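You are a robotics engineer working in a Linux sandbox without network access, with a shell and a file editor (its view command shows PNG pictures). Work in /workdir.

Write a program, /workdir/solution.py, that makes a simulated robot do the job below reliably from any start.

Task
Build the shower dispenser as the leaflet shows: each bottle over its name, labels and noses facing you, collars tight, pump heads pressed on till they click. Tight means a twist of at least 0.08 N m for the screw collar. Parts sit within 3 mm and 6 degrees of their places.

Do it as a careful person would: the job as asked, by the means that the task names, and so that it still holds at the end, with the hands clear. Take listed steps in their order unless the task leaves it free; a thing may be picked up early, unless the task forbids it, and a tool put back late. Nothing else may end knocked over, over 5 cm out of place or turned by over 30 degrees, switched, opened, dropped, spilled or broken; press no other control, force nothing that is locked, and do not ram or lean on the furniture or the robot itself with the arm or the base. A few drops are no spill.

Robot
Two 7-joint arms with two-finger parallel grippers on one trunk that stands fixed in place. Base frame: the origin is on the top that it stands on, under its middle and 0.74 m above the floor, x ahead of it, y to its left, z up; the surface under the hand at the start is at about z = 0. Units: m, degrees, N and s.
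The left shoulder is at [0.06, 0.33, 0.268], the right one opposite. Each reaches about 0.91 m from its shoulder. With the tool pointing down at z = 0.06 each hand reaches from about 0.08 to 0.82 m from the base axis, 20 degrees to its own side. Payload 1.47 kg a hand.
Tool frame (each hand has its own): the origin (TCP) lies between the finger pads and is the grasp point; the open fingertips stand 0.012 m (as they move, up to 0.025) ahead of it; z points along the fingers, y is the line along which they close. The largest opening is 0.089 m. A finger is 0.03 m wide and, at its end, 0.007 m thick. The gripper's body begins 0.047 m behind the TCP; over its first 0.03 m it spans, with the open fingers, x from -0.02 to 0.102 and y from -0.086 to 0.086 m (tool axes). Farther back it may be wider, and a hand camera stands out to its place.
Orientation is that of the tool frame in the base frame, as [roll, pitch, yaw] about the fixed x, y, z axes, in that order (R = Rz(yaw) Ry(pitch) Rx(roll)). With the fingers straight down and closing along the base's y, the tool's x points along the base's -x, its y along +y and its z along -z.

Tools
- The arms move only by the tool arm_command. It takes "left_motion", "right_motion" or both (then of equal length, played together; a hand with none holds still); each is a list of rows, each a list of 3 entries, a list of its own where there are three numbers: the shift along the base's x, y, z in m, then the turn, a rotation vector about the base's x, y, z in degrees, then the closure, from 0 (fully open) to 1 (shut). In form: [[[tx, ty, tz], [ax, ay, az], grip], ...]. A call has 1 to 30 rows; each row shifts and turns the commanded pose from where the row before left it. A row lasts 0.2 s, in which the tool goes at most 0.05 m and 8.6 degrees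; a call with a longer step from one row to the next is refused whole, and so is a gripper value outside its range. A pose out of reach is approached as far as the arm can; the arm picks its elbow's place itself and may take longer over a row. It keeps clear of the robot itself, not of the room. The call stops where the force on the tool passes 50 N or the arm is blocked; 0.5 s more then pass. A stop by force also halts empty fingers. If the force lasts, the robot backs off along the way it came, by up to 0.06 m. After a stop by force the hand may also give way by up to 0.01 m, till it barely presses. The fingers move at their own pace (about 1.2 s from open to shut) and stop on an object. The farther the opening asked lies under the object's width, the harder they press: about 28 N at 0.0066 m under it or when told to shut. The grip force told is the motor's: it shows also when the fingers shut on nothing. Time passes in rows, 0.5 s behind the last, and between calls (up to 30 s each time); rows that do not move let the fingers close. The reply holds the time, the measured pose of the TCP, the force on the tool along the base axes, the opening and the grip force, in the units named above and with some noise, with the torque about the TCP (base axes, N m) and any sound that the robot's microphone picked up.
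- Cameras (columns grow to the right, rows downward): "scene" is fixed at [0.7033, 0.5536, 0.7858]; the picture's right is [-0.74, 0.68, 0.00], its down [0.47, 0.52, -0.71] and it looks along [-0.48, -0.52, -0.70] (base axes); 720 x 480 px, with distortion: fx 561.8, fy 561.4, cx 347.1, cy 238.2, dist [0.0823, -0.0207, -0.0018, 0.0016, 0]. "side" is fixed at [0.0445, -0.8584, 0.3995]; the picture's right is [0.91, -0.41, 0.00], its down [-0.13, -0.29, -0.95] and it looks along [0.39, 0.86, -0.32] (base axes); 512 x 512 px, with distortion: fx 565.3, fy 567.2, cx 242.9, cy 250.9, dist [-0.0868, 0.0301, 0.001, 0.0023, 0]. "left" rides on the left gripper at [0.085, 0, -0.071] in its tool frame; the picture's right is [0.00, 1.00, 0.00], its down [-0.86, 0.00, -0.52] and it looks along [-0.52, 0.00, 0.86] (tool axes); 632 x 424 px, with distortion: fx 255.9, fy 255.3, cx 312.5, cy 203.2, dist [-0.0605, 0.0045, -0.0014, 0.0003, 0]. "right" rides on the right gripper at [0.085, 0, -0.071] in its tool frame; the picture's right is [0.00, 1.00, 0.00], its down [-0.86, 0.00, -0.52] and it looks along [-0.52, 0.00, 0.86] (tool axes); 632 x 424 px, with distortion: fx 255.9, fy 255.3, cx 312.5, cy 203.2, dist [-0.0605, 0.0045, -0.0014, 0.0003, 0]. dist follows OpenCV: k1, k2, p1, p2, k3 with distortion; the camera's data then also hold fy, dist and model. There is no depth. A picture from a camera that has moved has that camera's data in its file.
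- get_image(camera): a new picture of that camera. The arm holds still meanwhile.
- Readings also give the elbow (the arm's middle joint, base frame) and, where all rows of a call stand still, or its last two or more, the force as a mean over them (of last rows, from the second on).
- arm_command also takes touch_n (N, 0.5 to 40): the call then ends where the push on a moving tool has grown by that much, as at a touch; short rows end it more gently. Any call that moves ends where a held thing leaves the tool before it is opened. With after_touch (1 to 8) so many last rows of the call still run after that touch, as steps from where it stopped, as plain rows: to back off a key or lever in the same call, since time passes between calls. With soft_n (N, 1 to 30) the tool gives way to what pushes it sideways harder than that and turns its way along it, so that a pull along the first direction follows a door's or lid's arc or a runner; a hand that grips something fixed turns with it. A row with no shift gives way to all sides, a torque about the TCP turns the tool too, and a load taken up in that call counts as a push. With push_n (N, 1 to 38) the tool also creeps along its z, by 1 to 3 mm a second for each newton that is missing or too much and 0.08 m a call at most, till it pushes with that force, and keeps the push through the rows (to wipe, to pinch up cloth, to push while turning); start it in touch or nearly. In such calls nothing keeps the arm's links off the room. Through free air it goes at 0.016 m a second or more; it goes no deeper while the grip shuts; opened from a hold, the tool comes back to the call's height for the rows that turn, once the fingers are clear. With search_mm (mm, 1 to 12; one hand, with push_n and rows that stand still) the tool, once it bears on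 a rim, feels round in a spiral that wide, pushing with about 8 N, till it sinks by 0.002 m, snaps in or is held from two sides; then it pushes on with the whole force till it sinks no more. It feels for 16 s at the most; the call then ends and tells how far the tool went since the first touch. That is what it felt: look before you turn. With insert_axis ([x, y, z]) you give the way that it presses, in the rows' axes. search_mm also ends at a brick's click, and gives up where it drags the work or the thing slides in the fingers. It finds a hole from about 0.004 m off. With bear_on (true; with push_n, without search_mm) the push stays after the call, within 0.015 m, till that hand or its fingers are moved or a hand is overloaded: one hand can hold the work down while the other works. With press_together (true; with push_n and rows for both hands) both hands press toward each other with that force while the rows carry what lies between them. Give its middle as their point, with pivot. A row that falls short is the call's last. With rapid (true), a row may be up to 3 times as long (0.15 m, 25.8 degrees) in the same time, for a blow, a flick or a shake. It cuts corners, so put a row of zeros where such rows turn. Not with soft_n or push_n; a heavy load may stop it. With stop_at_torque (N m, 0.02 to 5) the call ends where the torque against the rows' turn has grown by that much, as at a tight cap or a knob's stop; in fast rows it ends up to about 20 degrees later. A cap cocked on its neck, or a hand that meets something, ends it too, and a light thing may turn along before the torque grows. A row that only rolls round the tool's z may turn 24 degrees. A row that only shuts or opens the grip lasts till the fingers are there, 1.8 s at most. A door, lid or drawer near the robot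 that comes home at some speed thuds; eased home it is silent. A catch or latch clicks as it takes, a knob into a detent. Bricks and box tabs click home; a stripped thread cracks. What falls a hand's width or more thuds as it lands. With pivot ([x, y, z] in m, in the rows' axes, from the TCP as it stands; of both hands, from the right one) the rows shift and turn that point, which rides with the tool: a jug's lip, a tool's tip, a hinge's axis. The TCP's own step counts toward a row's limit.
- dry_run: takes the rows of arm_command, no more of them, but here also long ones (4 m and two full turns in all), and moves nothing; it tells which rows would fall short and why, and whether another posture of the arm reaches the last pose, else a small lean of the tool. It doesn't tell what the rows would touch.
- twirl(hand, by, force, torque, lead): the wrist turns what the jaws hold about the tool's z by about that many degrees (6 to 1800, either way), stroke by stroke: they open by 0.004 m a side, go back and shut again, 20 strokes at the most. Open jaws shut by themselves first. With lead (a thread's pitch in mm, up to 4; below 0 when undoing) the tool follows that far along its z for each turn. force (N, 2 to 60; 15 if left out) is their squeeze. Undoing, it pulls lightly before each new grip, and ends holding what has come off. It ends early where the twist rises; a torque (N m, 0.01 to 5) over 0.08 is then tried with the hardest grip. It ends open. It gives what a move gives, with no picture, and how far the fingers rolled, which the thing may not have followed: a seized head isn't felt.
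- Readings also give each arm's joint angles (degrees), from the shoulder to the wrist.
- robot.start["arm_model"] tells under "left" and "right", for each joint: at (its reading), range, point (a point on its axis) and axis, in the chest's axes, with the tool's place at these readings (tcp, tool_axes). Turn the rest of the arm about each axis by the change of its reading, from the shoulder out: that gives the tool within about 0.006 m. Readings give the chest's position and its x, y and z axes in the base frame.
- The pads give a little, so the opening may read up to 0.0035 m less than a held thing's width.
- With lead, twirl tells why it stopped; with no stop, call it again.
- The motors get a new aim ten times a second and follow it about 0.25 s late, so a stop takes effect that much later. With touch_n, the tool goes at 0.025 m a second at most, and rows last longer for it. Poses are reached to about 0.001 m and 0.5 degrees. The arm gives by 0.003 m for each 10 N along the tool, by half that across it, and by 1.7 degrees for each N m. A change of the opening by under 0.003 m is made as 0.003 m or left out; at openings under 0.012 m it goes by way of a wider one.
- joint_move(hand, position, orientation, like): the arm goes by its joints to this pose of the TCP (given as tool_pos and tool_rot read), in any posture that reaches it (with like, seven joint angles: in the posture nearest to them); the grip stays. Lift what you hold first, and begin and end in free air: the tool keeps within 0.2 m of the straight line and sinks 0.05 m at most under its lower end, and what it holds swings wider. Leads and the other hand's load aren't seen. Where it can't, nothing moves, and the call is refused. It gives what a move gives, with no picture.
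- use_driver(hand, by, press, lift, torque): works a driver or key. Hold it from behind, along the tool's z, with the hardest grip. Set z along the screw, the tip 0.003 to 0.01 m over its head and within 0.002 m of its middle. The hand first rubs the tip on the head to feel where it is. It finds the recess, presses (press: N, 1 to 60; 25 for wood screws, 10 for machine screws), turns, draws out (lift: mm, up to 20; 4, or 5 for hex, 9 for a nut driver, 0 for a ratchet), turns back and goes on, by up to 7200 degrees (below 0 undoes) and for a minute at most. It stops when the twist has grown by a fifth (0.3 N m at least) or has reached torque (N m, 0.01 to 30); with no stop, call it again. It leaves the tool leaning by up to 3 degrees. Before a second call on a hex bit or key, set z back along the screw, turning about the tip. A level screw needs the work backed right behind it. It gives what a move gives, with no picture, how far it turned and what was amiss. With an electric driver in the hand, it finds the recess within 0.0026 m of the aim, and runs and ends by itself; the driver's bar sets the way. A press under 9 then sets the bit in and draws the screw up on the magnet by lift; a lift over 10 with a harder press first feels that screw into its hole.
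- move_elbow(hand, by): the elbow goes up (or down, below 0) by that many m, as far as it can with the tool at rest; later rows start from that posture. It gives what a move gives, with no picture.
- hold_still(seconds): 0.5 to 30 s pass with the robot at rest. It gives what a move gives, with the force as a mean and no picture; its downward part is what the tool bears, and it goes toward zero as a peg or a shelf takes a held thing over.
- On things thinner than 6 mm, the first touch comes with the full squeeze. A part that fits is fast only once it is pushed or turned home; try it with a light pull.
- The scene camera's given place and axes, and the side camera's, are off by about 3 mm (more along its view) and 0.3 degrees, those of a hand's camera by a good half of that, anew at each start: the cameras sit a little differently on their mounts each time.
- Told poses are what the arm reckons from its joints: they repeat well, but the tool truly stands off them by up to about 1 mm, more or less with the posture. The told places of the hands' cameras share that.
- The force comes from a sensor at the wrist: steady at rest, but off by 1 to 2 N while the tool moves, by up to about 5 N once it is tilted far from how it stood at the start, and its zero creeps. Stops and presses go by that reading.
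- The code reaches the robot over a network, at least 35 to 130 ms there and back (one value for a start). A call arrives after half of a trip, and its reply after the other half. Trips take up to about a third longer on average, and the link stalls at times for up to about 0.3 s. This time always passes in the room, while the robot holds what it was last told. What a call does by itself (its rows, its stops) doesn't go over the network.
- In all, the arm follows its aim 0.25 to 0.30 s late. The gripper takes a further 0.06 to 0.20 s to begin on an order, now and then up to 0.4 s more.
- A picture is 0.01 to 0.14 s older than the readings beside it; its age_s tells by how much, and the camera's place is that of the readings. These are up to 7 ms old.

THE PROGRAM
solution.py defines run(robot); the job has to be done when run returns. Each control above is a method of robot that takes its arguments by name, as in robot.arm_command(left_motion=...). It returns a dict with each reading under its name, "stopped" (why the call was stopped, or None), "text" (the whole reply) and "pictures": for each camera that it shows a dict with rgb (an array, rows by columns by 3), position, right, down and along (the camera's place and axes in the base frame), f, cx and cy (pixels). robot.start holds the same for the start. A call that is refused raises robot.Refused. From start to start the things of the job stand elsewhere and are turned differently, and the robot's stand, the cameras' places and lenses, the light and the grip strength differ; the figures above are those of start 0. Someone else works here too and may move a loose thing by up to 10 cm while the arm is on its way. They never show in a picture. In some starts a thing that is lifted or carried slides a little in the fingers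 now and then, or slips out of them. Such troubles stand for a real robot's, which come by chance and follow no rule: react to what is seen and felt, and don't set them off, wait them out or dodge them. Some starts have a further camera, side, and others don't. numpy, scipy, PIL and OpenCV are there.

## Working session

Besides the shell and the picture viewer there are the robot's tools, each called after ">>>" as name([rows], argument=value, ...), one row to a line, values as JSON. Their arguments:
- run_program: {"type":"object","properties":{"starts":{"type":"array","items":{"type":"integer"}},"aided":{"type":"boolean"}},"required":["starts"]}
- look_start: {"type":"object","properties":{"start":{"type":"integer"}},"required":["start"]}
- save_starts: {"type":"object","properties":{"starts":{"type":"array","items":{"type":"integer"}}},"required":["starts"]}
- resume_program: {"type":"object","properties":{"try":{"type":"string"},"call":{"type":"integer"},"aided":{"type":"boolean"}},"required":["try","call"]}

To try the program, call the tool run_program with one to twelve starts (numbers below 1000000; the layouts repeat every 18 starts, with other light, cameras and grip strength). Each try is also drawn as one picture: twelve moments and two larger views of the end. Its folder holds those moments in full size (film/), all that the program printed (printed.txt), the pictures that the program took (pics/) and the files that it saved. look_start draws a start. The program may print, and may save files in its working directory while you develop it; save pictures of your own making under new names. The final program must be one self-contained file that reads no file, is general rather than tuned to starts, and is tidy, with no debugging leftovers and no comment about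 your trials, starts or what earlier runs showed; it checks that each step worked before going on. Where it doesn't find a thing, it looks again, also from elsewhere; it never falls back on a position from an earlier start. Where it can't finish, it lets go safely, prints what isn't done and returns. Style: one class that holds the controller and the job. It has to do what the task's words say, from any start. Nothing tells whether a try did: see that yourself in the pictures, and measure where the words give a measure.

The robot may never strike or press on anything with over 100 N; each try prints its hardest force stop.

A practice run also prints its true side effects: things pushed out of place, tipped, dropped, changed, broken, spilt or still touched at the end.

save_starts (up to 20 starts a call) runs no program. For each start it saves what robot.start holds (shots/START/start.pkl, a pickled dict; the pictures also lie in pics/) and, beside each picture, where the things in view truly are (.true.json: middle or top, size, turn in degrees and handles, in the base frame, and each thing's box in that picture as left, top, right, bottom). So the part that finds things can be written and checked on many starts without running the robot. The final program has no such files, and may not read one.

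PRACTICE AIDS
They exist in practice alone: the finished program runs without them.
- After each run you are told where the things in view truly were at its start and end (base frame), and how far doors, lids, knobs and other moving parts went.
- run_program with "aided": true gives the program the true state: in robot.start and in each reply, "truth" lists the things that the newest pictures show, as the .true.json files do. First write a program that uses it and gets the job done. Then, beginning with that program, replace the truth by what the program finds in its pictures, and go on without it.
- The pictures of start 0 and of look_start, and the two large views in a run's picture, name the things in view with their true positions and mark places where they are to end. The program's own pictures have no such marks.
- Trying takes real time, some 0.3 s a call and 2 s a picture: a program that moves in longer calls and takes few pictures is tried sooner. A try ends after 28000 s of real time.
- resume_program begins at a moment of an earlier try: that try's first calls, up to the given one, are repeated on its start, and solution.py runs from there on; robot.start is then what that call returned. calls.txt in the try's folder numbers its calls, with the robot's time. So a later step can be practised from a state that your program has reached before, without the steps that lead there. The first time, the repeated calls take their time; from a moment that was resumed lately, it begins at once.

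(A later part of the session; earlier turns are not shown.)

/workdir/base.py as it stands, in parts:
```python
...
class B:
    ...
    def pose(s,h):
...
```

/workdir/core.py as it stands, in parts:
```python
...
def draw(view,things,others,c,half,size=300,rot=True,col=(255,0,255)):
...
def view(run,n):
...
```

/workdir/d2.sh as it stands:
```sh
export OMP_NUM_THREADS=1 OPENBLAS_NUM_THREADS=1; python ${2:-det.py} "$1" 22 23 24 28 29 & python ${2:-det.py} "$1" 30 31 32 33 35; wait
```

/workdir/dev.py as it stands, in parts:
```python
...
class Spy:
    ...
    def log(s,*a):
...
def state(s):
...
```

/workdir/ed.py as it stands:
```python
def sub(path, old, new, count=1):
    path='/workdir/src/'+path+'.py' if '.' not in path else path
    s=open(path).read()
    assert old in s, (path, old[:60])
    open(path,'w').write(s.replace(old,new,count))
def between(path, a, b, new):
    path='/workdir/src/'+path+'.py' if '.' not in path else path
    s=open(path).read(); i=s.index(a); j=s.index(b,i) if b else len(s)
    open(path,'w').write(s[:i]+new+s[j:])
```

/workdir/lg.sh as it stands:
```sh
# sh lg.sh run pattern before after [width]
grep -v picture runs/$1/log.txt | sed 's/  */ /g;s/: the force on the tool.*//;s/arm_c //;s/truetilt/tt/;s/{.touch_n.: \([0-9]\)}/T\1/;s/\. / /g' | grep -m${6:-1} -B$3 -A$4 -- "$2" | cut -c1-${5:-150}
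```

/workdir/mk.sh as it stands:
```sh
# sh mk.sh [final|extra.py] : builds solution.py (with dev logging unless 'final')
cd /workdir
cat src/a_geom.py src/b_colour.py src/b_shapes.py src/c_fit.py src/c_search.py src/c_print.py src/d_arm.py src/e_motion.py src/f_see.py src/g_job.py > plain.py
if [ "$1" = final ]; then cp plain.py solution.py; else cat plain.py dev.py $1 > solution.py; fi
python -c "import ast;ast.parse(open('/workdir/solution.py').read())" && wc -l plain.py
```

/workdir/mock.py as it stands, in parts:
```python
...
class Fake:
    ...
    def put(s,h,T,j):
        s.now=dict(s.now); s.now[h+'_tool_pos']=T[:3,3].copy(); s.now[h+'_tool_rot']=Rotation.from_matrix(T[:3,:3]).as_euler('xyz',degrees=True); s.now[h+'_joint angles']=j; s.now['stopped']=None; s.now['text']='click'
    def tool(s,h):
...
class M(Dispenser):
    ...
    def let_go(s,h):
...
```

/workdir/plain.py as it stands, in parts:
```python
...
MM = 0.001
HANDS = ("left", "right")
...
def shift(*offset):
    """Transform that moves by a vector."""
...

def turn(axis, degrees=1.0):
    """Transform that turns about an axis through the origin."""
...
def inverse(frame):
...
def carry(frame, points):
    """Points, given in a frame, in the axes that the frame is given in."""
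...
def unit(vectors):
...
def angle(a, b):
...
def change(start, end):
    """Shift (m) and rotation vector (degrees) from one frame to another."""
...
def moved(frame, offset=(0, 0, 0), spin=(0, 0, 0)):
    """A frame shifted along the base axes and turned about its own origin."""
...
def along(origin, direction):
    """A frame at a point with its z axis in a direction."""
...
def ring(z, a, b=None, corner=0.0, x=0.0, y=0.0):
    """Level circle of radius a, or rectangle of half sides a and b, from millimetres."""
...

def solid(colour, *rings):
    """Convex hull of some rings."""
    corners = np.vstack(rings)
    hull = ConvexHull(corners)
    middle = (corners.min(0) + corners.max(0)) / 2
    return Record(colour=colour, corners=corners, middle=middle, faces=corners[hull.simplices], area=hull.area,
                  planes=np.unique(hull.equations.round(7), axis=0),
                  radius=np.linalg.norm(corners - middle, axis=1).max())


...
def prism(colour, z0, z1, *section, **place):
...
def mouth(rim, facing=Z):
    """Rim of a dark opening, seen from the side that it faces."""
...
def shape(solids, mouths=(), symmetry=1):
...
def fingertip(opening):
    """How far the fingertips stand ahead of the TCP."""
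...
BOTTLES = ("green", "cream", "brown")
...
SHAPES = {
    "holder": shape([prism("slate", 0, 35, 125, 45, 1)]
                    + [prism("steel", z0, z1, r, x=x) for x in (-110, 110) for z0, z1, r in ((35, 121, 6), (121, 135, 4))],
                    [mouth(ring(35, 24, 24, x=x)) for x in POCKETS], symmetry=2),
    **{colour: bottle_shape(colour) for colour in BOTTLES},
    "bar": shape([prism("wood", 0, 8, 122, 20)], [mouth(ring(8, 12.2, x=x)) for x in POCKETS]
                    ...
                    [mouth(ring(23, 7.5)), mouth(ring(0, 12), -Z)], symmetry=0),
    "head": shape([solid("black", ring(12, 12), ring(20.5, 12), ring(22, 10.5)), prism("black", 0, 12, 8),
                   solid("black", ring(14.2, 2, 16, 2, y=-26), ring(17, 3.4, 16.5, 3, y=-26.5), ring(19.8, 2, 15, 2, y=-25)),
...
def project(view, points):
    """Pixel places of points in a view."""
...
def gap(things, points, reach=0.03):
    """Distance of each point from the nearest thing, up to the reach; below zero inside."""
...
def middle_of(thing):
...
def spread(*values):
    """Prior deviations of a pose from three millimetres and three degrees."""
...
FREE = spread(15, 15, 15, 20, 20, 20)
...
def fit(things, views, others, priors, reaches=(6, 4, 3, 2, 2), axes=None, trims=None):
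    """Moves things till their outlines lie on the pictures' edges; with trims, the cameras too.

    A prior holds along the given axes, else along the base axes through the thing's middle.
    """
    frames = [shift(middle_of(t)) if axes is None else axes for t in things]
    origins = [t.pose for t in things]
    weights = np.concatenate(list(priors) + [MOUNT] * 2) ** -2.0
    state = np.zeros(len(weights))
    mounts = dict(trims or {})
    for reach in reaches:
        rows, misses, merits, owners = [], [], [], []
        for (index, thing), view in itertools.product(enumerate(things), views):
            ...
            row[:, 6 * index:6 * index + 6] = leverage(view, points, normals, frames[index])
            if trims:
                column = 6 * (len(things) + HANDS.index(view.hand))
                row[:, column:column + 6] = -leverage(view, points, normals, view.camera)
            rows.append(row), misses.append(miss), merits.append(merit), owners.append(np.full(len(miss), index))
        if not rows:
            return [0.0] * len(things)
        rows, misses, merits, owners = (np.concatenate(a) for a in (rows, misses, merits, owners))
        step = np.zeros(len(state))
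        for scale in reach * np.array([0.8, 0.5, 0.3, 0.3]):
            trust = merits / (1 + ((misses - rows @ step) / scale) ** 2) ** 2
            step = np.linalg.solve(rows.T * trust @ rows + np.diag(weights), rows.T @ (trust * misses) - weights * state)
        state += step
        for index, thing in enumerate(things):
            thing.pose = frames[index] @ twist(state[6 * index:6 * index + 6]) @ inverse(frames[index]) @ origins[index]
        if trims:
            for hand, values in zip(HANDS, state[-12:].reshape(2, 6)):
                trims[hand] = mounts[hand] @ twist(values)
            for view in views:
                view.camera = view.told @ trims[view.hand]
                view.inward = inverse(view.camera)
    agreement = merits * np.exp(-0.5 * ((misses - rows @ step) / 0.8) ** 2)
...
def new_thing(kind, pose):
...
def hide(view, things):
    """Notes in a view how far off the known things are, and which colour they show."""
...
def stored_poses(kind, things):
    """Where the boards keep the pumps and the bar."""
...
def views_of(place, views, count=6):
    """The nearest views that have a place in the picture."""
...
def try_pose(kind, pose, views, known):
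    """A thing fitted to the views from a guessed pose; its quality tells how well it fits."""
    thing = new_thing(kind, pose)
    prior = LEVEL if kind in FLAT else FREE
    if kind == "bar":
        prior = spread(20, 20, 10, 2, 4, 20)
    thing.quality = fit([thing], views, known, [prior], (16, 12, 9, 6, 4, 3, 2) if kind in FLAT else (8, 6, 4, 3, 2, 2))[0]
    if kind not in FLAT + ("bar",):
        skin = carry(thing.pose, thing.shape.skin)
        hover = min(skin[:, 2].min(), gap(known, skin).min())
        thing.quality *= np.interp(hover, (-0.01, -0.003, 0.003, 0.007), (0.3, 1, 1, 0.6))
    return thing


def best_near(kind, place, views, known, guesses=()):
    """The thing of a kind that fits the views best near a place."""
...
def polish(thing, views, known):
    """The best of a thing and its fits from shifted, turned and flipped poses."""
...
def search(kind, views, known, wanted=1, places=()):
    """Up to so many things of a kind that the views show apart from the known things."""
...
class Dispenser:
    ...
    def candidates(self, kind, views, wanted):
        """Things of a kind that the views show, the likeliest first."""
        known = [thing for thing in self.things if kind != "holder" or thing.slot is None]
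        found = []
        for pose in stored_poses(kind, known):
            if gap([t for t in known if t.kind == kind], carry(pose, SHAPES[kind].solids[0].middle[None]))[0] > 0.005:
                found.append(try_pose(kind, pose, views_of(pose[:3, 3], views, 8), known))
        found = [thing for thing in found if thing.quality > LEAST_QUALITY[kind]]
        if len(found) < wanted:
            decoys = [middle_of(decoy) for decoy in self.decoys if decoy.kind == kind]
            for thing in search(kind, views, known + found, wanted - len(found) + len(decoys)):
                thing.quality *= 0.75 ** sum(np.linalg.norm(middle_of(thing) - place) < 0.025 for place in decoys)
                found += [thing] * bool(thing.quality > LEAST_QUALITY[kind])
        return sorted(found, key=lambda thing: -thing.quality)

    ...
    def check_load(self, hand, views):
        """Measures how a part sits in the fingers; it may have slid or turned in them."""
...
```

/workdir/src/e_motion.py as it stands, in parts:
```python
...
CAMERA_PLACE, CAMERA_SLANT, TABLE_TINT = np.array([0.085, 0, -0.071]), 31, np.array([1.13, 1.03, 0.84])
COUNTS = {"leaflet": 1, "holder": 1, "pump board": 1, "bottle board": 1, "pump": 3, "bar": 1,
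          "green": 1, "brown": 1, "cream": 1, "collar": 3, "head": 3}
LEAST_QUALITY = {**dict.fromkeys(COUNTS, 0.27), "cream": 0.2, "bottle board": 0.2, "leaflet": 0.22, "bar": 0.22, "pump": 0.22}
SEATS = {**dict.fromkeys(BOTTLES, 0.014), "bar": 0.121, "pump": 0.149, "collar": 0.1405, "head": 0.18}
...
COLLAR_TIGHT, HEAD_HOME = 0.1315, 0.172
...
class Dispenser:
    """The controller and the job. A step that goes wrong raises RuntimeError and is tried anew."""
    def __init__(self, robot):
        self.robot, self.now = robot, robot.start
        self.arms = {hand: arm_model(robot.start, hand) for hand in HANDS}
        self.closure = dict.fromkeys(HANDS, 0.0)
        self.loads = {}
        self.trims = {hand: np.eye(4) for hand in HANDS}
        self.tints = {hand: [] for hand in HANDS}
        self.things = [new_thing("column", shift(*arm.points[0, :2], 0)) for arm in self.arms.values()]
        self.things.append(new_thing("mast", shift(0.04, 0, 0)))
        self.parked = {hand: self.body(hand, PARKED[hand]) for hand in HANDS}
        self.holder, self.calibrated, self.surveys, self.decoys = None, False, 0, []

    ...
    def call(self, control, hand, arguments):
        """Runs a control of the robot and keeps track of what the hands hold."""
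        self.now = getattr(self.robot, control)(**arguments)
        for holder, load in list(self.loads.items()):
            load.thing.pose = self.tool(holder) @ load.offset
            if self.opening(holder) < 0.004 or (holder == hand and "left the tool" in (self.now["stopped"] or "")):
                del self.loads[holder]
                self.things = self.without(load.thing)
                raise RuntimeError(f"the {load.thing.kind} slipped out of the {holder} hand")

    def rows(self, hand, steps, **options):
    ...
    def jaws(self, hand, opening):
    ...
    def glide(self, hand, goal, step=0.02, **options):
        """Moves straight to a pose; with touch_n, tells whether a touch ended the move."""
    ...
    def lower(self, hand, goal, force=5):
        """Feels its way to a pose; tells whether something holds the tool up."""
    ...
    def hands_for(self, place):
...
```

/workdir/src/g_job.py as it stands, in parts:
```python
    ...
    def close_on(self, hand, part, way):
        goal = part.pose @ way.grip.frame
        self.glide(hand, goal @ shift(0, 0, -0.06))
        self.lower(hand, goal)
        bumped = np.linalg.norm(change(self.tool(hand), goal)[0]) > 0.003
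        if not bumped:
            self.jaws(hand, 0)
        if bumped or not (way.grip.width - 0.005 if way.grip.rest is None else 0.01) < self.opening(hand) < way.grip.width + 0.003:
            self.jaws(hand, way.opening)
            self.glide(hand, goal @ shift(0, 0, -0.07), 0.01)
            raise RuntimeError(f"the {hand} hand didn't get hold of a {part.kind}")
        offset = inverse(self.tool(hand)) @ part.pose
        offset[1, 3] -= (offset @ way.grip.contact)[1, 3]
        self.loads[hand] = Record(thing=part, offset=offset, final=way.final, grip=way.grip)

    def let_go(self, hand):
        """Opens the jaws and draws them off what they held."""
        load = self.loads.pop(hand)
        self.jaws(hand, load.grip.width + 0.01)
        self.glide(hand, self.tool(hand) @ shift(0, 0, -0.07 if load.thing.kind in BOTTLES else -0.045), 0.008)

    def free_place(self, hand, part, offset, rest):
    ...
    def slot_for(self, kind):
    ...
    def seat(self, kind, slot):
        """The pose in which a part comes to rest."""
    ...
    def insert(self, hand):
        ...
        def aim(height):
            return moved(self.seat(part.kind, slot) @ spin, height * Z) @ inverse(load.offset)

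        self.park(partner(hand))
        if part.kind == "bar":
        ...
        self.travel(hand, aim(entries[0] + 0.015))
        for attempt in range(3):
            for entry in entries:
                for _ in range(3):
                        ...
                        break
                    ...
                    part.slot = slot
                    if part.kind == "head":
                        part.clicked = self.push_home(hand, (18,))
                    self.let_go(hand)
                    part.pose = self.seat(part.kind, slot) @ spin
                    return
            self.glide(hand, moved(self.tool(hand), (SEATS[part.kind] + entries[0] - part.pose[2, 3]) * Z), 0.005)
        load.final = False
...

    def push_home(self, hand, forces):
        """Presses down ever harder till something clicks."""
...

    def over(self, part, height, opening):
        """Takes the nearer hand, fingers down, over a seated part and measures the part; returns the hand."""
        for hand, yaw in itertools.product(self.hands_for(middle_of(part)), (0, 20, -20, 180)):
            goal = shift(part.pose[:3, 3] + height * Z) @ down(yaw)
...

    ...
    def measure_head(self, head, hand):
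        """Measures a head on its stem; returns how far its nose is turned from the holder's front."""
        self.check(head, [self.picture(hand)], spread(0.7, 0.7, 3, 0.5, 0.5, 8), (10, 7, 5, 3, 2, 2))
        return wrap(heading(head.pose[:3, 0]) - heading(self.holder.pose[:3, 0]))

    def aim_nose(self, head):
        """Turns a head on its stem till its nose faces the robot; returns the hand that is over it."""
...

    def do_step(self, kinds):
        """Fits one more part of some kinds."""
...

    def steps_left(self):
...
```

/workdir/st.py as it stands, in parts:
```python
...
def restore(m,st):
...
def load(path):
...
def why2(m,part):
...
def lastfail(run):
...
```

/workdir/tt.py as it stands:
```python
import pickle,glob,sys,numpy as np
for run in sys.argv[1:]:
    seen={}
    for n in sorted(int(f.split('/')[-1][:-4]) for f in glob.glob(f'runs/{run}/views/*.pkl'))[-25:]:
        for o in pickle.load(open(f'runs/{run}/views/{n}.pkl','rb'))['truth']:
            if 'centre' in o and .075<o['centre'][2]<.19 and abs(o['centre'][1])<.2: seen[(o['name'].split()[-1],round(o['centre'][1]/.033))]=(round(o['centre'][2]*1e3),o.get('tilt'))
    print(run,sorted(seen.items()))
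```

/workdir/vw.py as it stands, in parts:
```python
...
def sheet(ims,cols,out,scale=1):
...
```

```bash
cd /workdir && grep -h "check_load.*head" runs/011_start{4,5}/log.txt | awk '{printf "%s ",$1}'; cat > t2.py <<'EOF'
from core import *
import vw
ims=[]
for run,n in (('011_start4',488),('011_start4',523),('011_start5',482),('011_start4',580),('011_start4',593),('011_start4',570)):
    try: v=view(run,n)
    except Exception as e: print(e); continue
    L=list(v.state['loads'].values()); H=v.things[L[0]['thing']] if L else [t for t in v.things if t.kind=='head' and t.slot==2][0]
    ims.append(draw(v,[H],[t for t in v.things if t is not H],middle_of(H),85,400))
vw.sheet(ims,3,'/tmp/s.png')
EOF
python t2.py
```

```text
488 491 523 526 561 570 580 583 482 485 488 521 524 599 609 620 623 
```

View /tmp/s.png

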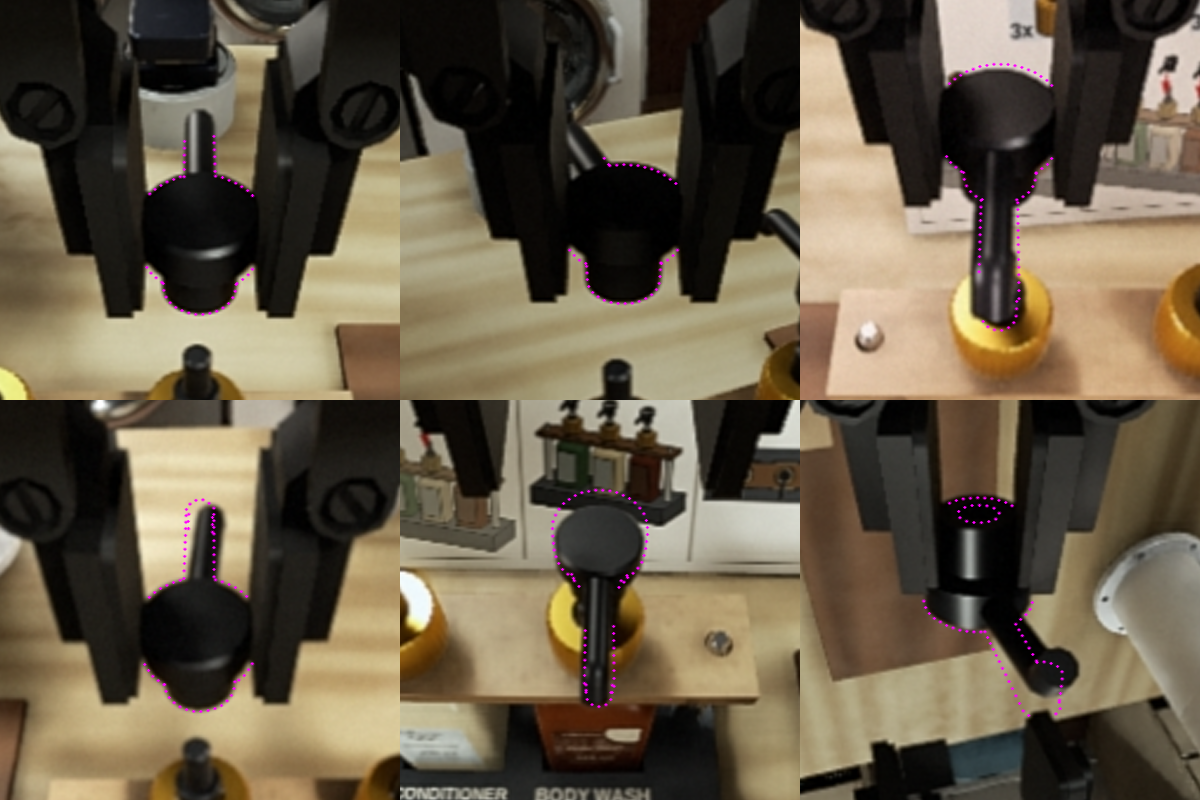

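```bash
cd /workdir && sh lg.sh 011_start5 '^ 48[2] ' 14 12 175 | grep -v "joint\|> "; grep -h "< study.*head" runs/011_start{4,5}/log.txt | sed 's/  */ /g;s/.*head//' | cut -c1-120
```

```text
 472 1264 < study cpu2 head [ 252.6 -174.6 17.8] y-89.7 t4.7 q0.47 ERR [ 0.6 0.4 -1.2] dy0.3 tt 0 
 472 1264 < way_to_grip cpu0 way(right fin=True open=0.048 cost=0.2 dir=[ 0 0 -10.])
 474 1274  r p [ 260.9 -174.9 111.1] F [0.3 0.1 0.1] o 48.0 
 475 1274 < check d [ 0.2 -0.3 0 ] [0 0 0.2] q0.45 head [ 252.8 -174.9 17.8] y-89.5 t4.7 q0.47 ERR [ 0.8 0.1 -1.2] dy0.5 tt 0
 476 1275  r p [ 260.8 -175.8 100.3] F [0.4 0.4 0 ] o 48.0 
 477 1282  r T5 p [ 266.6 -175.7 40.4] F [0 0.5 0.2] o 48.0 
 478 1284  r p [ 266.6 -175.6 40.5] F [0.2 0.4 0.2] o 24.0 
 479 1285  r p [ 266.8 -175.6 65.3] F [0.3 0.2 0 ] o 24.0 
 480 1287  r p [ 266.6 -176 185.8] F [0.2 0.4 0 ] o 24.0 
 482 1290 < check_load q0.68 d [ 3.5 0.4 -1 ] [-0.3 7.4 1.4] head [293.7 109.7 225.4] y-91.8 t7.4 q0.47 ERR [-1.3 0.7 1.4] dy0.2 tt 4
 482 1290 < check d [0.4 0.5 0 ] [-0 0 0.] q0.28 pump [311.1 110.7 106.5] y149.6 t0.0 q0.44 ERR [ 2.1 2.7 -0.5] dy0.0 tt 0
 483 1291  r p [310.2 110.8 243.7] F [0.4 0 0.1] o 24.0 
 484 1294  r T5 p [310.8 112.3 227.8] F [0.4 0.1 0.2] o 24.0 
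 485 1294 < check_load q0.70 d [ 0.3 -0 0.4] [-0 0.3 -0.1] head [295.6 112.6 206.8] y-90.5 t0.3 q0.47 ERR [-1.4 0.6 1.8] dy-0.5 tt 3
 485 1294 < check d [-1.1 -2 -0 ] [ 0 -0 0.] q0.23 pump [310 108.7 106.5] y149.6 t0.0 q0.44 ERR [ 1 0.7 -0.5] dy0.0 tt 0
 486 1295  r p [310 108.2 228.4] F [ 0.2 0 -0.1] o 24.0 
 487 1296  r T5 p [309 108.8 228.5] F [0.4 0.2 0.1] o 24.0 
 488 1296 < check_load q0.72 d [-0.5 -0.1 -0.2] [ 0 -0.5 -0 ] head [294.4 108.8 207.6] y-89.9 t0.8 q0.47 ERR [-1.6 0.8 1.6] dy0.1 tt 4
 488 1296 < check d [-0 -0.2 0 ] [ 0 -0 0.] q0.33 pump [310 108.5 106.5] y149.6 t0.0 q0.44 ERR [ 1 0.5 -0.5] dy0.0 tt 0
 489 1297  r p [309.9 108.4 227.3] F [0.4 0.2 0 ] o 24.0 
 490 1300  r T5 p [308.9 108.7 215.6] F [0.3 0 0.6] o 24.0 stopped in row 10 (right hand)
 491 1301  r T5 p [308.8 109 215.6] F [0.4 0.3 0.4] o 24.0 stopped in row 4 (right hand)
 [ 265.3 -168.9 10.2] y5.7 t0.0 q0.49 ERR [ 0.3 1.1 -0.8] dy-0.3 truetilt 0 
 [ 245.8 -350.1 17.7] y-116.7 t0.0 q0.54 ERR [ 0.8 0.9 -1.3] dy0.3 truetilt 0 
 [ 168.6 -228.8 9.9] y-4.5 t180.0 q0.57 ERR [-0.4 1.2 -1.1] dy0.5 truetilt 180 
 [ 199.5 -337.2 7.5] y-98.5 t90.3 q0.60 ERR [ 0.5 -0.2 -1.5] dy-0.5 truetilt 90 
 [ 199.3 -337.1 7.5] y-101.3 t90.8 q0.61 ERR [ 0.3 -0.1 -1.5] dy-3.3 truetilt 90 
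 [ 252.6 -174.6 17.8] y-89.7 t4.7 q0.47 ERR [ 0.6 0.4 -1.2] dy0.3 truetilt 0 
 [ 252.5 -229.8 17.7] y-90.1 t4.3 q0.50 ERR [ 0.5 0.2 -1.3] dy-0.1 truetilt 0 
 [ 199.2 -337.2 7.5] y-95.7 t89.5 q0.59 ERR [ 0.2 -0.2 -1.5] dy2.3 truetilt 90 
 [ 304.4 -355.9 10.5] y177.9 t180.0 q0.60 ERR [ 0.4 0.1 -0.5] dy0.9 truetilt 180 
 [ 199.7 -337. 7.7] y-99.3 t90.4 q0.59 ERR [ 0.7 0. -1.3] dy-1.3 truetilt 90 
 [ 199.4 -337.1 7.3] y-96.7 t89.8 q0.61 ERR [ 0.4 -0.1 -1.7] dy1.3 truetilt 90 
 [ 199.4 -337. 6.9] y-97.7 t90.1 q0.60 ERR [ 0.4 0. -2.1] dy0.3 truetilt 90 
 [ 199.4 -337.2 7.6] y-94.6 t89.3 q0.62 ERR [ 0.4 -0.2 -1.4] dy3.4 truetilt 90 
```

```bash
cd /workdir && cat > hv.py <<'EOF'
from core import *
import glob,vw
def head_views(runs):
    out=[]
    for run in runs:
        for n in sorted(int(f.split('/')[-1][:-4]) for f in glob.glob(f'runs/{run}/views/*.pkl')):
            d=pickle.load(open(f'runs/{run}/views/{n}.pkl','rb'))
            for i,t in enumerate(d['state']['things']):
                if t['kind']=='head' and t['quality']>.3:
                    c=carry(inverse(t['pose']),d['camera'][:3,3]); v=Record(**d); p=carry(t['pose'],[0,-.015,.011])
                    uv=project(v,p)
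                    if np.linalg.norm(c)<.2 and 40<uv[0]<590 and 40<uv[1]<385 and carry(v.inward,p)[2]>0: out.append((run,n,i,c))
    return out
if __name__=='__main__':
    L=head_views(['011_start4','011_start5'])
    L.sort(key=lambda r:-abs(unit(r[3])[0])**2/np.linalg.norm(r[3]))
    ims=[]
    for run,n,i,c in L[:4]:
        print(run,n,i,c*1e3); v=view(run,n); H=v.things[i]; o=[t for t in v.things if t is not H]
        fit([H],[v],o,[spread(2,2,2,1,1,3)])
        k=.035/np.linalg.norm(c)*256
        v.rgb=(255*(v.rgb/255)**.6).astype(np.uint8)
        ims.append(draw(v,[H],o,middle_of(H),k,450))
    vw.sheet(ims,2,'/tmp/s.png')
EOF
python hv.py; python - <<'EOF'
import json
d=json.load(open('/workdir/shots/0/pics/000_right.true.json')) if __import__('os').path.exists('/workdir/shots/0/pics/000_right.true.json') else None
T=d['things'] if isinstance(d,dict) else d
print([(o['name'],o.get('size')) for o in T if 'head' in o['name'] or 'pump' in o['name'] or 'collar' in o['name']][:5])
EOF
```

```text
011_start5 589 16 [150.1 -34.   -9. ]
011_start5 583 16 [147.3  80.3  21.8]
011_start5 676 16 [164.4  56.1 -99.1]
011_start5 46 17 [ 160.7   57.  -103.2]
[('dip-tube pump', [0.022, 0.022, 0.152]), ('dip-tube pump', [0.022, 0.022, 0.152]), ('dip-tube pump', [0.022, 0.022, 0.152]), ('screw collar', [0.032, 0.032, 0.023]), ('pump head', [0.024, 0.055, 0.022])]
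```

View /tmp/s.png

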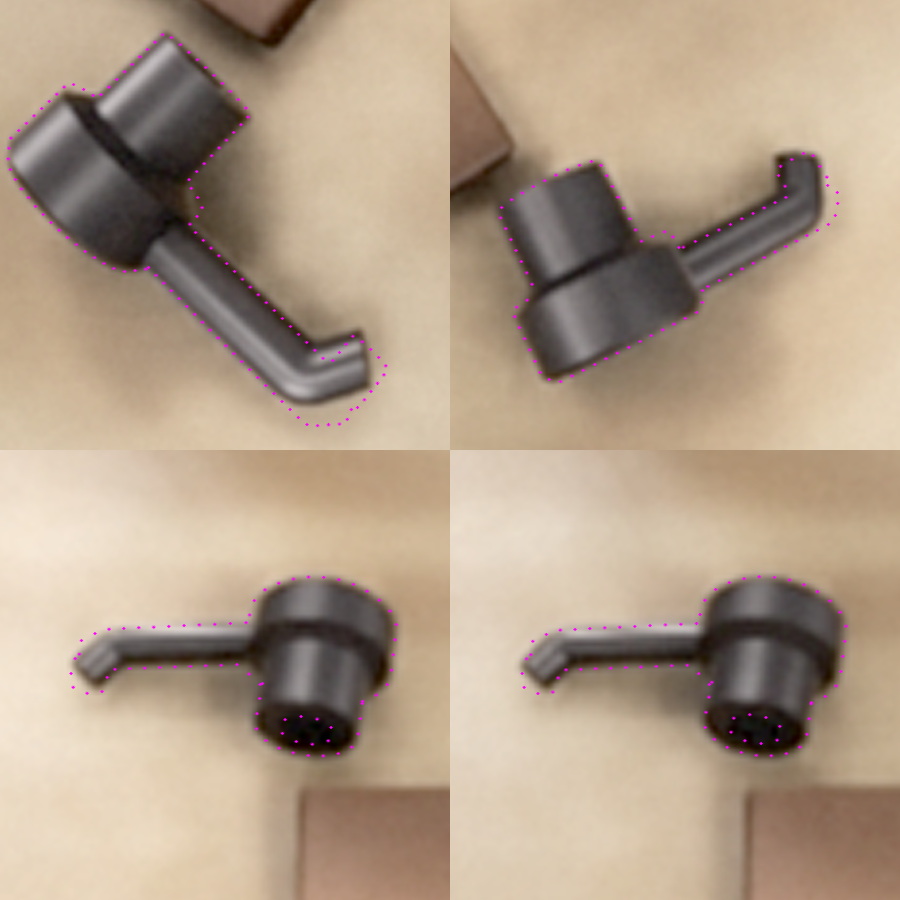

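```bash
cd /workdir && cat > hm.py <<'EOF'
from core import *
import core,re,os
os.environ['OMP_NUM_THREADS']='1'
def hoop(c,d,r): return carry(along(np.array(c)*MM,np.array(d,float)),ring(0,r))
def head(p):
    rn,zc,rc,ch,zn,r,ye,ty,tz,ze,z0=p
    d=unit(np.array([0,ty-ye,tz-ze])); el=hoop((0,ye,ze),d-Y,r*1.05)
    return shape([solid("black",ring(zc,rc),ring(22-ch,rc),ring(22,rc-ch)),prism("black",z0,zc,rn),
        solid("black",hoop((0,-10,zn),Y,r),el),solid("black",el,hoop((0,ty,tz),d,r))],[mouth(ring(z0,4.2),-Z)])
sets=[]
for run in ('011_start4','011_start5','010_start1'):
    L=open(f'runs/{run}/log.txt').read().split('\n'); k=0
    for i,l in enumerate(L):
        if '< study' in l and ' head ' in l:
            ns=[int(x.split()[0]) for x in L[max(i-14,0):i] if 'picture' in x][-3:]; tt=float(l.split('truetilt')[1])
            c=np.array(re.search(r'head \[([^\]]*)\]',l)[1].split(),float)*MM
            k+=tt==90
            if tt==90 and k>2: continue
            V=[view(run,n) for n in ns]; T=V[-1].things; H=min(T,key=lambda t:np.linalg.norm(middle_of(t)-c)); o=[t for t in T if t is not H]
            for v in V: hide(v,o)
            f=polish(try_pose('head',H.pose,V,o),V,o)
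            if f.quality<.4: f=polish(best_near('head',c,V,o),V,o)
            tr=min((x for v in V for x in v.truth if x['name']=='pump head'),key=lambda x:np.linalg.norm(x['centre']-c))
            sets.append((V,[t for t in o if np.linalg.norm(middle_of(t)-c)<.2],f.pose,tt,np.array(tr['centre'])))
def ev(S,show=False):
    SHAPES['head']=S; q=[]
    for V,o,P,tt,c in sets:
        t=new_thing('head',P); q.append(fit([t],V,o,[FREE],(3,2,2))[0])
        if show: print(f'{q[-1]:.2f} tilt {angle(t.pose[:3,2],Z):.1f}/{tt}',(carry(t.pose,[0,-.0155,.011])-c)*1e3)
    return np.mean(q)
print(ev(SHAPES['head'],True))
p=np.array([8,13,12,1.2,17.5,3,-35.5,-40,12,17,0.]); best=ev(head(p)); print(best)
for step in (.8,.5,.3,.2):
    for i in range(len(p)):
        for s in (1,-1):
            for _ in range(4):
                p2=p.copy(); p2[i]+=s*step*(.4 if i in(0,2,5) else 1); q=ev(head(p2))
                if q>best+.0005: p,best=p2,q
                else: break
    print(best,p.round(2).tolist(),flush=True)
ev(head(p),True)
EOF
python hm.py
```

```text
0.48 tilt 1.9/0.0 [ 0.4  1.  -0.9]
0.54 tilt 2.9/0.0 [ 0.8  1.  -1.3]
0.57 tilt 178.7/180.0 [-0.4  1.1 -0.9]
0.60 tilt 90.3/90.0 [ 0.5 -0.2 -1.4]
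0.61 tilt 91.2/90.0 [ 0.2 -0.  -1.5]
0.46 tilt 3.9/0.0 [ 0.6  0.3 -1. ]
0.49 tilt 4.3/0.0 [ 0.6  0.2 -1.3]
0.60 tilt 178.9/180.0 [ 0.4  0.1 -0.5]
0.59 tilt 23.4/20.0 [-0.2 -1.1 -0.3]
0.5488414261070556
0.5739665844793351
0.6217225893749779 [8.32, 13.0, 12.0, 1.2, 16.7, 3.32, -34.7, -40.0, 10.4, 16.2, 0.0]
0.6282036933174386 [8.32, 13.5, 12.0, 1.2, 17.2, 3.52, -35.2, -40.0, 10.4, 16.2, 0.0]
0.6324486432221345 [8.32, 13.5, 12.0, 1.2, 17.2, 3.4, -35.5, -40.0, 10.4, 16.2, -0.3]
0.6329590619371142 [8.32, 13.5, 12.0, 1.2, 17.2, 3.48, -35.5, -40.0, 10.4, 16.2, -0.3]
0.63 tilt 0.5/0.0 [ 0.7  0.9 -0.7]
0.63 tilt 0.5/0.0 [ 0.7  0.9 -0.8]
0.66 tilt 178.8/180.0 [-0.6  1.1 -1.4]
0.65 tilt 90.1/90.0 [ 0.3 -0.3 -1.2]
0.66 tilt 90.7/90.0 [ 0.1 -0.2 -1.1]
0.60 tilt 0.8/0.0 [ 0.3  0.2 -0.6]
0.59 tilt 0.4/0.0 [ 0.3 -0.  -0.6]
0.69 tilt 179.7/180.0 [ 0.3  0.  -0.8]
0.58 tilt 20.8/20.0 [-0.3 -0.8 -0.2]
```

```bash
cd /workdir && cat > cl.py <<'EOF'
from st import *
import glob,collections
N={'bar':'locking bar','head':'pump head','collar':'screw collar','pump':'dip-tube pump','green':'square green bottle','cream':'square cream bottle','brown':'square brown bottle'}
def cases(runs):
    for run in runs:
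        L=open(f'runs/{run}/log.txt').read().split('\n'); fresh=False
        for l in L:
            if '> insert' in l: fresh=True
            if '< check_load' in l and fresh: fresh=False; yield run,int(l.split()[0])
R=collections.defaultdict(list)
for run,n in cases(sys.argv[1:]):
    v=view(run,n); m=restore(M(Fake()),v.state); h=v.hand; ld=m.loads[h]; p=ld.thing
    c=[o for o in v.truth if o['name']==N[p.kind]]
    if not c: continue
    o=min(c,key=lambda o:np.linalg.norm(middle_of(p)-o['centre'])); e0=(middle_of(p)-o['centre'])*1e3
    q=Dispenser.check_load(m,h,[v]); e=(middle_of(p)-o['centre'])*1e3
    R['bottle' if p.kind in BOTTLES else p.kind].append((e0,e,angle(p.pose[:3,2],Z)-o['tilt'],q))
for k,r in R.items():
    e0,e,t,q=(np.array(x) for x in zip(*r))
    print(k,len(r),'prior',e0.mean(0),e0.std(0),'post',e.mean(0),e.std(0),'max',abs(e).max(0),'tilt',t.round(0).astype(int),'q %.2f'%q.mean())
EOF
python cl.py 010_start1 011_start4 011_start5 011_start12 011_start14; python - <<'EOF'
from ed import *
between('b_shapes','    "head": shape(','    "bottle board"','''    "head": shape([solid("black", ring(13.4, 12), ring(20.8, 12), ring(22, 10.8)), prism("black", 0, 13.4, 8.3),
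                   solid("black", hoop(-10, 17.1, 3.4, 90), hoop(-35.4, 16.3, 3.6, 115)),
                   solid("black", hoop(-35.4, 16.3, 3.6, 115), hoop(-40, 10.6, 3.4, 141))], [mouth(ring(0, 4.2), -Z)]),
''')
sub('a_geom','def solid(','''def hoop(y, z, radius, tilt):
    """Circle about a point in the plane x = 0, tipped about x by some degrees."""
    return carry(shift(0, y * MM, z * MM) @ turn(X, tilt), ring(0, radius))


def solid(''')
sub('c_fit','''    A prior holds along the given axes, else along the base axes through the thing's middle.
''','''    A prior holds along the given axes, else along the base axes through the thing's middle. Each thing's
    edges may all lie a little farther out or in than its outline, which says nothing about its distance.
''')
sub('c_fit','''        step = np.zeros(len(state))
''','''        rows = np.c_[rows, owners[:, None] == np.arange(len(things))]
        step, stiffness = np.zeros(rows.shape[1]), np.diag(np.r_[weights, np.full(len(things), 2.0)])
''')
sub('c_fit','''np.diag(weights), rows.T @ (trust * misses) - weights * state)
        state += step
''','''stiffness,
                                   rows.T @ (trust * misses) - stiffness[:, :len(state)] @ state)
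        state += step[:len(state)]
''')
EOF
sh mk.sh; python cl.py 010_start1 011_start4 011_start5 011_start12 011_start14
```

```text
bottle 15 prior [ 0.1 -0.  -1.2] [0.5 0.5 0.9] post [-0.   0.  -1.3] [0.5 0.5 0.6] max [1.3 0.8 2.4] tilt [1 0 1 0 0 0 1 0 1 1 0 1 1 1 1] q 0.44
bar 9 prior [-0.2 -0.2 -0.6] [0.7 0.3 1.3] post [-0.5 -0.2 -0.8] [0.5 0.4 0.3] max [1.4 0.7 1.3] tilt [0 0 0 0 0 0 0 0 0] q 0.42
pump 9 prior [-0.2  0.3 -0.2] [0.5 0.4 0.8] post [-0.6  0.3 -0.4] [0.6 0.3 0.5] max [1.6 0.9 0.9] tilt [0 0 0 0 1 0 0 0 0] q 0.55
collar 9 prior [ 0.2  0.3 -0.8] [0.6 0.6 0.8] post [ 1.   0.2 -0.8] [0.8 0.5 0.7] max [2.2 0.9 1.9] tilt [-1  0  1  1 -1  0  0  1  1] q 0.51
head 8 prior [ 0.4 -0.1 -0.7] [0.5 0.5 0.8] post [ 0.2  0.2 -0.2] [0.9 0.4 0.7] max [1.3 0.7 1.4] tilt [-2  0  4 -5  3 -3  0  0] q 0.62
1738 plain.py
bottle 15 prior [ 0.1 -0.  -1.2] [0.5 0.5 0.9] post [ 0.   0.  -1.3] [0.5 0.6 0.6] max [1.1 1.3 2.4] tilt [1 0 1 0 0 0 1 1 1 1 0 1 1 1 1] q 0.46
bar 9 prior [-0.2 -0.2 -0.6] [0.7 0.3 1.3] post [-0.5 -0.2 -0.9] [0.6 0.3 0.4] max [1.4 0.6 1.6] tilt [0 0 0 0 0 0 0 0 0] q 0.43
pump 9 prior [-0.2  0.3 -0.2] [0.5 0.4 0.8] post [-0.6  0.3 -0.4] [0.6 0.3 0.6] max [1.7 0.9 0.9] tilt [0 0 0 0 0 0 0 0 0] q 0.55
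collar 9 prior [ 0.2  0.3 -0.8] [0.6 0.6 0.8] post [ 0.6  0.2 -0.7] [0.6 0.5 0.5] max [1.4 0.9 1.9] tilt [-2  1  0  1 -1  1  1  0  0] q 0.58
head 8 prior [ 0.5 -0.1 -0.7] [0.5 0.5 0.8] post [-0.1  0.3 -0.7] [0.7 0.3 0.6] max [1.3 0.8 1.3] tilt [-2  0  1 -1 -2 -3  0 -1] q 0.73
```

```bash
cd /workdir && python - <<'EOF'
from ed import *
sub('e_motion','''        self.now = getattr(self.robot, control)(**arguments)
''','''        self.now = getattr(self.robot, control)(**arguments)
        self.clicks += any(sound in self.now["text"].partition("heard:")[2] for sound in ("snap", "click"))
''')
sub('e_motion','self.holder, self.calibrated, self.surveys, self.decoys = None, False, 0, []','self.holder, self.calibrated, self.surveys, self.clicks, self.decoys = None, False, 0, 0, []')
between('g_job','    def push_home(','    def over(','''    def push_home(self, hand, forces, clicks):
        """Presses down ever harder till there have been more than so many clicks."""
        for force in forces:
            if self.clicks == clicks:
                self.glide(hand, moved(self.tool(hand), (-0.012 - 0.0004 * force) * Z), 0.001, touch_n=force)
        return self.clicks > clicks

''')
sub('g_job','''                    if part.kind == "head":
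                        part.clicked = self.push_home(hand, (18,))
                    self.let_go(hand)
                    part.pose = self.seat(part.kind, slot) @ spin
                    return
''','''                    part.clicked = part.kind == "head" and self.push_home(hand, (18,), clicks)
                    sunk = part.pose[2, 3] - SEATS["head"] if part.kind == "head" else 0
                    self.let_go(hand)
                    part.pose = moved(self.seat(part.kind, slot) @ spin, sunk * Z)
                    return
''')
sub('g_job','''        for attempt in range(3):
            for entry''','''        clicks = self.clicks
        for _ in range(3):
            for entry''')
sub('g_job','''        for hand, yaw in itertools.product(self.hands_for(middle_of(part)), (0, 20, -20, 180)):''','''        hands = sorted(HANDS, key=lambda hand: np.linalg.norm(change(self.tool(hand), part.pose)[0]))
        for hand, yaw in itertools.product(hands, (0, 20, -20, 180)):''')
sub('g_job','''fingers down, over a seated part and measures the part; returns the hand.''','''fingers down, over a seated part; returns the hand.''')
sub('g_job','spread(0.7, 0.7, 3, 0.5, 0.5, 8)','spread(0.7, 0.7, 1.5, 0.5, 0.5, 8)')
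between('g_job','        self.jaws(hand, 0)\n        goal = self.tool(hand)\n        goal[:3, 3] = head','    def do_step(','''        self.jaws(hand, 0)
        goal, clicks, height = self.tool(hand), self.clicks, 0.022 + fingertip(0)
        goal[:3, 3] = head.pose[:3, 3] + height * Z
        try:
            self.glide(hand, moved(goal, 0.012 * Z), 0.008)
            self.lower(hand, moved(goal, -0.004 * Z))
            head.clicked = self.push_home(hand, (24, 32, 40, 40), clicks)
            head.pose[2, 3] = self.tool(hand)[2, 3] - height - 0.001
        finally:
            self.glide(hand, moved(self.tool(hand), 0.04 * Z), 0.008)
        self.aim_nose(head)
        if not head.clicked and head.pose[2, 3] > HEAD_HOME + 0.0015:
            raise RuntimeError("a head didn't click")

''')
# things that fell into their own place
sub('c_search','''        hover = min(skin[:, 2].min(), gap(known, skin).min())
''','''        hollow = [t for t in known if (t.kind == "holder" or t.slot is not None) and t.kind != kind and thing.pose[2, 2] > 0.98]
        hover = min(skin[:, 2].min(), max(gap(hollow, skin).min(), 0),
                    gap([t for t in known if all(t is not other for other in hollow)], skin).min())
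''')
sub('f_see','''        found = []
        for pose in stored_poses(kind, known):
''','''        found, guesses = [], stored_poses(kind, known)
        if self.surveys and self.holder and kind in self.steps_left()[0]:
            guesses += [moved(self.seat(kind, self.slot_for(kind)), rise * Z) for rise in (0, 0.012, 0.026)]
        for pose in guesses:
''')
sub('f_see','''            if gap([t for t in known if t.kind == kind], carry(pose, SHAPES[kind].solids[0].middle[None]))[0] > 0.005:
                found.append(try_pose(kind, pose, views_of(pose[:3, 3], views, 8), known))
        found = [thing for thing in found if thing.quality > LEAST_QUALITY[kind]]
''','''            if gap([t for t in known + found if t.kind == kind], carry(pose, SHAPES[kind].solids[0].middle[None]))[0] > 0.005:
                thing = try_pose(kind, pose, views_of(pose[:3, 3], views, 8), known)
                found += [thing] * bool(thing.quality > LEAST_QUALITY[kind])
''')
sub('mock.py',"s.now['text']='click'","s.now['text']='heard: click'")
EOF
sh mk.sh; sed -n 1,40p det.py | cut -c1-200 | head -30; sh d2.sh all 2>&1 | cut -c1-260 | tail -24
```

```text
1747 plain.py
import ds,sys,time
from core import *
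def err(t,T):
    c=[o for o in T if o.kind==t.kind]; o=min(c,key=lambda o:np.linalg.norm(middle_of(o)-middle_of(t)))
    rel=inverse(o.pose)@t.pose; sy=t.shape.symmetry
    return np.linalg.norm(middle_of(o)-middle_of(t))*1e3, max(angle(rel[:3,2],Z),abs(wrap(heading(rel[:3,0])*sy))/max(sy,1))
kinds=sys.argv[1].split(',')
for n in map(int,sys.argv[2:]):
    A,T=labelled(n); V=A[:10]
    for v in A: v.maps=colour_maps(v.image)
    known=[new_thing('column',shift(.06,y,0)) for y in(-.33,.33)]+[new_thing('mast',shift(.04,0,0))]; line=''
    for kind,need,cnt in [(k,3 if k in('pump','collar','head') else 1,k!='pump') for k in ('leaflet','holder','pump board','pump','green','brown','bottle board','bar','cream','collar','head')]:
        if cnt and (kind in kinds or kinds==['all']):
            t0=time.time(); F=search(kind,V,known,need,carry(known[-1].pose,[[0,-.045,.02],[0,.045,.02]]) if kind=='bar' else ()); line+=f' |{kind[:5]} {time.time()-t0:.0f}s'
            if kinds[-1]=='t':
                for t in T:
                    if t.kind==kind:
                        near=views_of(middle_of(t),V); H=np.array([p for g in SIGNS[kind] for p in hints(V,*g)])
                        line+=f" [true {rate(probes(t.shape,.004+.06*t.shape.radius),t.pose[None,:3,:3],t.pose[None,:3,3],near)[0]*100:.0f} q{fit([Record(**vars(t))],near,known,[LEVEL],(2,2))[0]*100:.
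            if need>1:
                for v in A: hide(v,known)
                for i,t in enumerate(F):
                    near=views_of(middle_of(t),A,3); F[i]=polish(best_near(kind,carry(t.pose,t.shape.solids[0].middle),near,known,[t.pose]),near,known)
            for t in F[:need+1]:
                e=err(t,T); line+=f" {t.quality*100:.0f}"+('' if e[0]<5 and e[1]<6 else f'({e[0]:.0f},{e[1]:.0f})' if e[0]<60 else 'x')
        known+=[t for t in T if t.kind==kind]
    print(n,line,flush=True)
30  |leafl 4s 46 |holde 3s 54 |pump  6s 56 |green 3s 59 |brown 5s 38 |bottl 8s 55(1,180) |bar 3s 43 |cream 11s 43 |colla 9s 53 56 44 |head 10s 74 65 61
22  |leafl 4s 49 |holde 3s 51 |pump  6s 57 |green 4s 44 |brown 5s 64 |bottl 7s 44 |bar 3s 40 |cream 11s 44 |colla 9s 55 49 51 |head 11s 76 60 71
31  |leafl 4s 47 |holde 3s 58 |pump  6s 52 |green 3s 64 |brown 5s 52(10,9) |bottl 7s 44(0,180) |bar 3s 38 |cream 10s 41 |colla 10s 50 46 52 |head 11s 72 67 70
23  |leafl 4s 44 |holde 3s 52 |pump  6s 58 |green 3s 54 |brown 5s 59 |bottl 7s 42 |bar 3s 40 |cream 11s 33 |colla 10s 59 49 46 |head 10s 37 50 57(2,8)
24  |leafl 4s 46 |holde 3s 53 |pump  5s 60 |green 3s 52(5,7) |brown 5s 70 |bottl 8s 52(1,180) |bar 3s 44 |cream 11s 31 |colla 9s 45 52 49 |head 10s 71 60 58
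32  |leafl 4s 35 |holde 3s 44 |pump  6s 47 |green 3s 59 |brown 5s 62 |bottl 7s 43 |bar 3s 39 |cream 10s 30 |colla 10s 52 43 42 |head 11s 63 45 53
28  |leafl 4s 49 |holde 3s 50 |pump  6s 44 |green 3s 55 |brown 5s 48(2,7) |bottl 8s 47 |bar 3s 40 |cream 10s 42 |colla 9s 54 57 48 |head 10s 58 51 22
33  |leafl 4s 38 |holde 3s 54 |pump  7s 59 |green 3s 60 |brown 5s 38 |bottl 7s 43(1,180) |bar 3s 42 |cream 11s 38 |colla 10s 54 51 43 |head 11s 65 61 46
29  |leafl 4s 45 |holde 3s 49 |pump  6s 60 |green 3s 55 |brown 5s 50 |bottl 7s 27 |bar 3s 34 |cream 10s 35 |colla 10s 56 54 61 |head 11s 64 63 58
35  |leafl 4s 24(43,1) |holde 3s 52 |pump  5s 56 |green 3s 58 |brown 5s 39(3,6) |bottl 8s 47(0,180) |bar 3s 45 |cream 10s 34 |colla 9s 48 53 56 |head 11s 72 80 58
```

```bash
cd /workdir
cat > su.sh <<'EOF'
# sh su.sh runprefix : troubles and long events per try
for f in runs/$1*/log.txt; do echo "$(echo $f | cut -d/ -f2): $(grep -h '!!\|CRASH\|REFUSED' $f | awk '{$2="";$3="";print}' | cut -c1-70 | tr '\n' ';' | sed 's/  */ /g') searches $(grep -c search_mm $f) $(tail -1 $f | cut -c1-40)"; done
EOF
```

```text
(no output)
```

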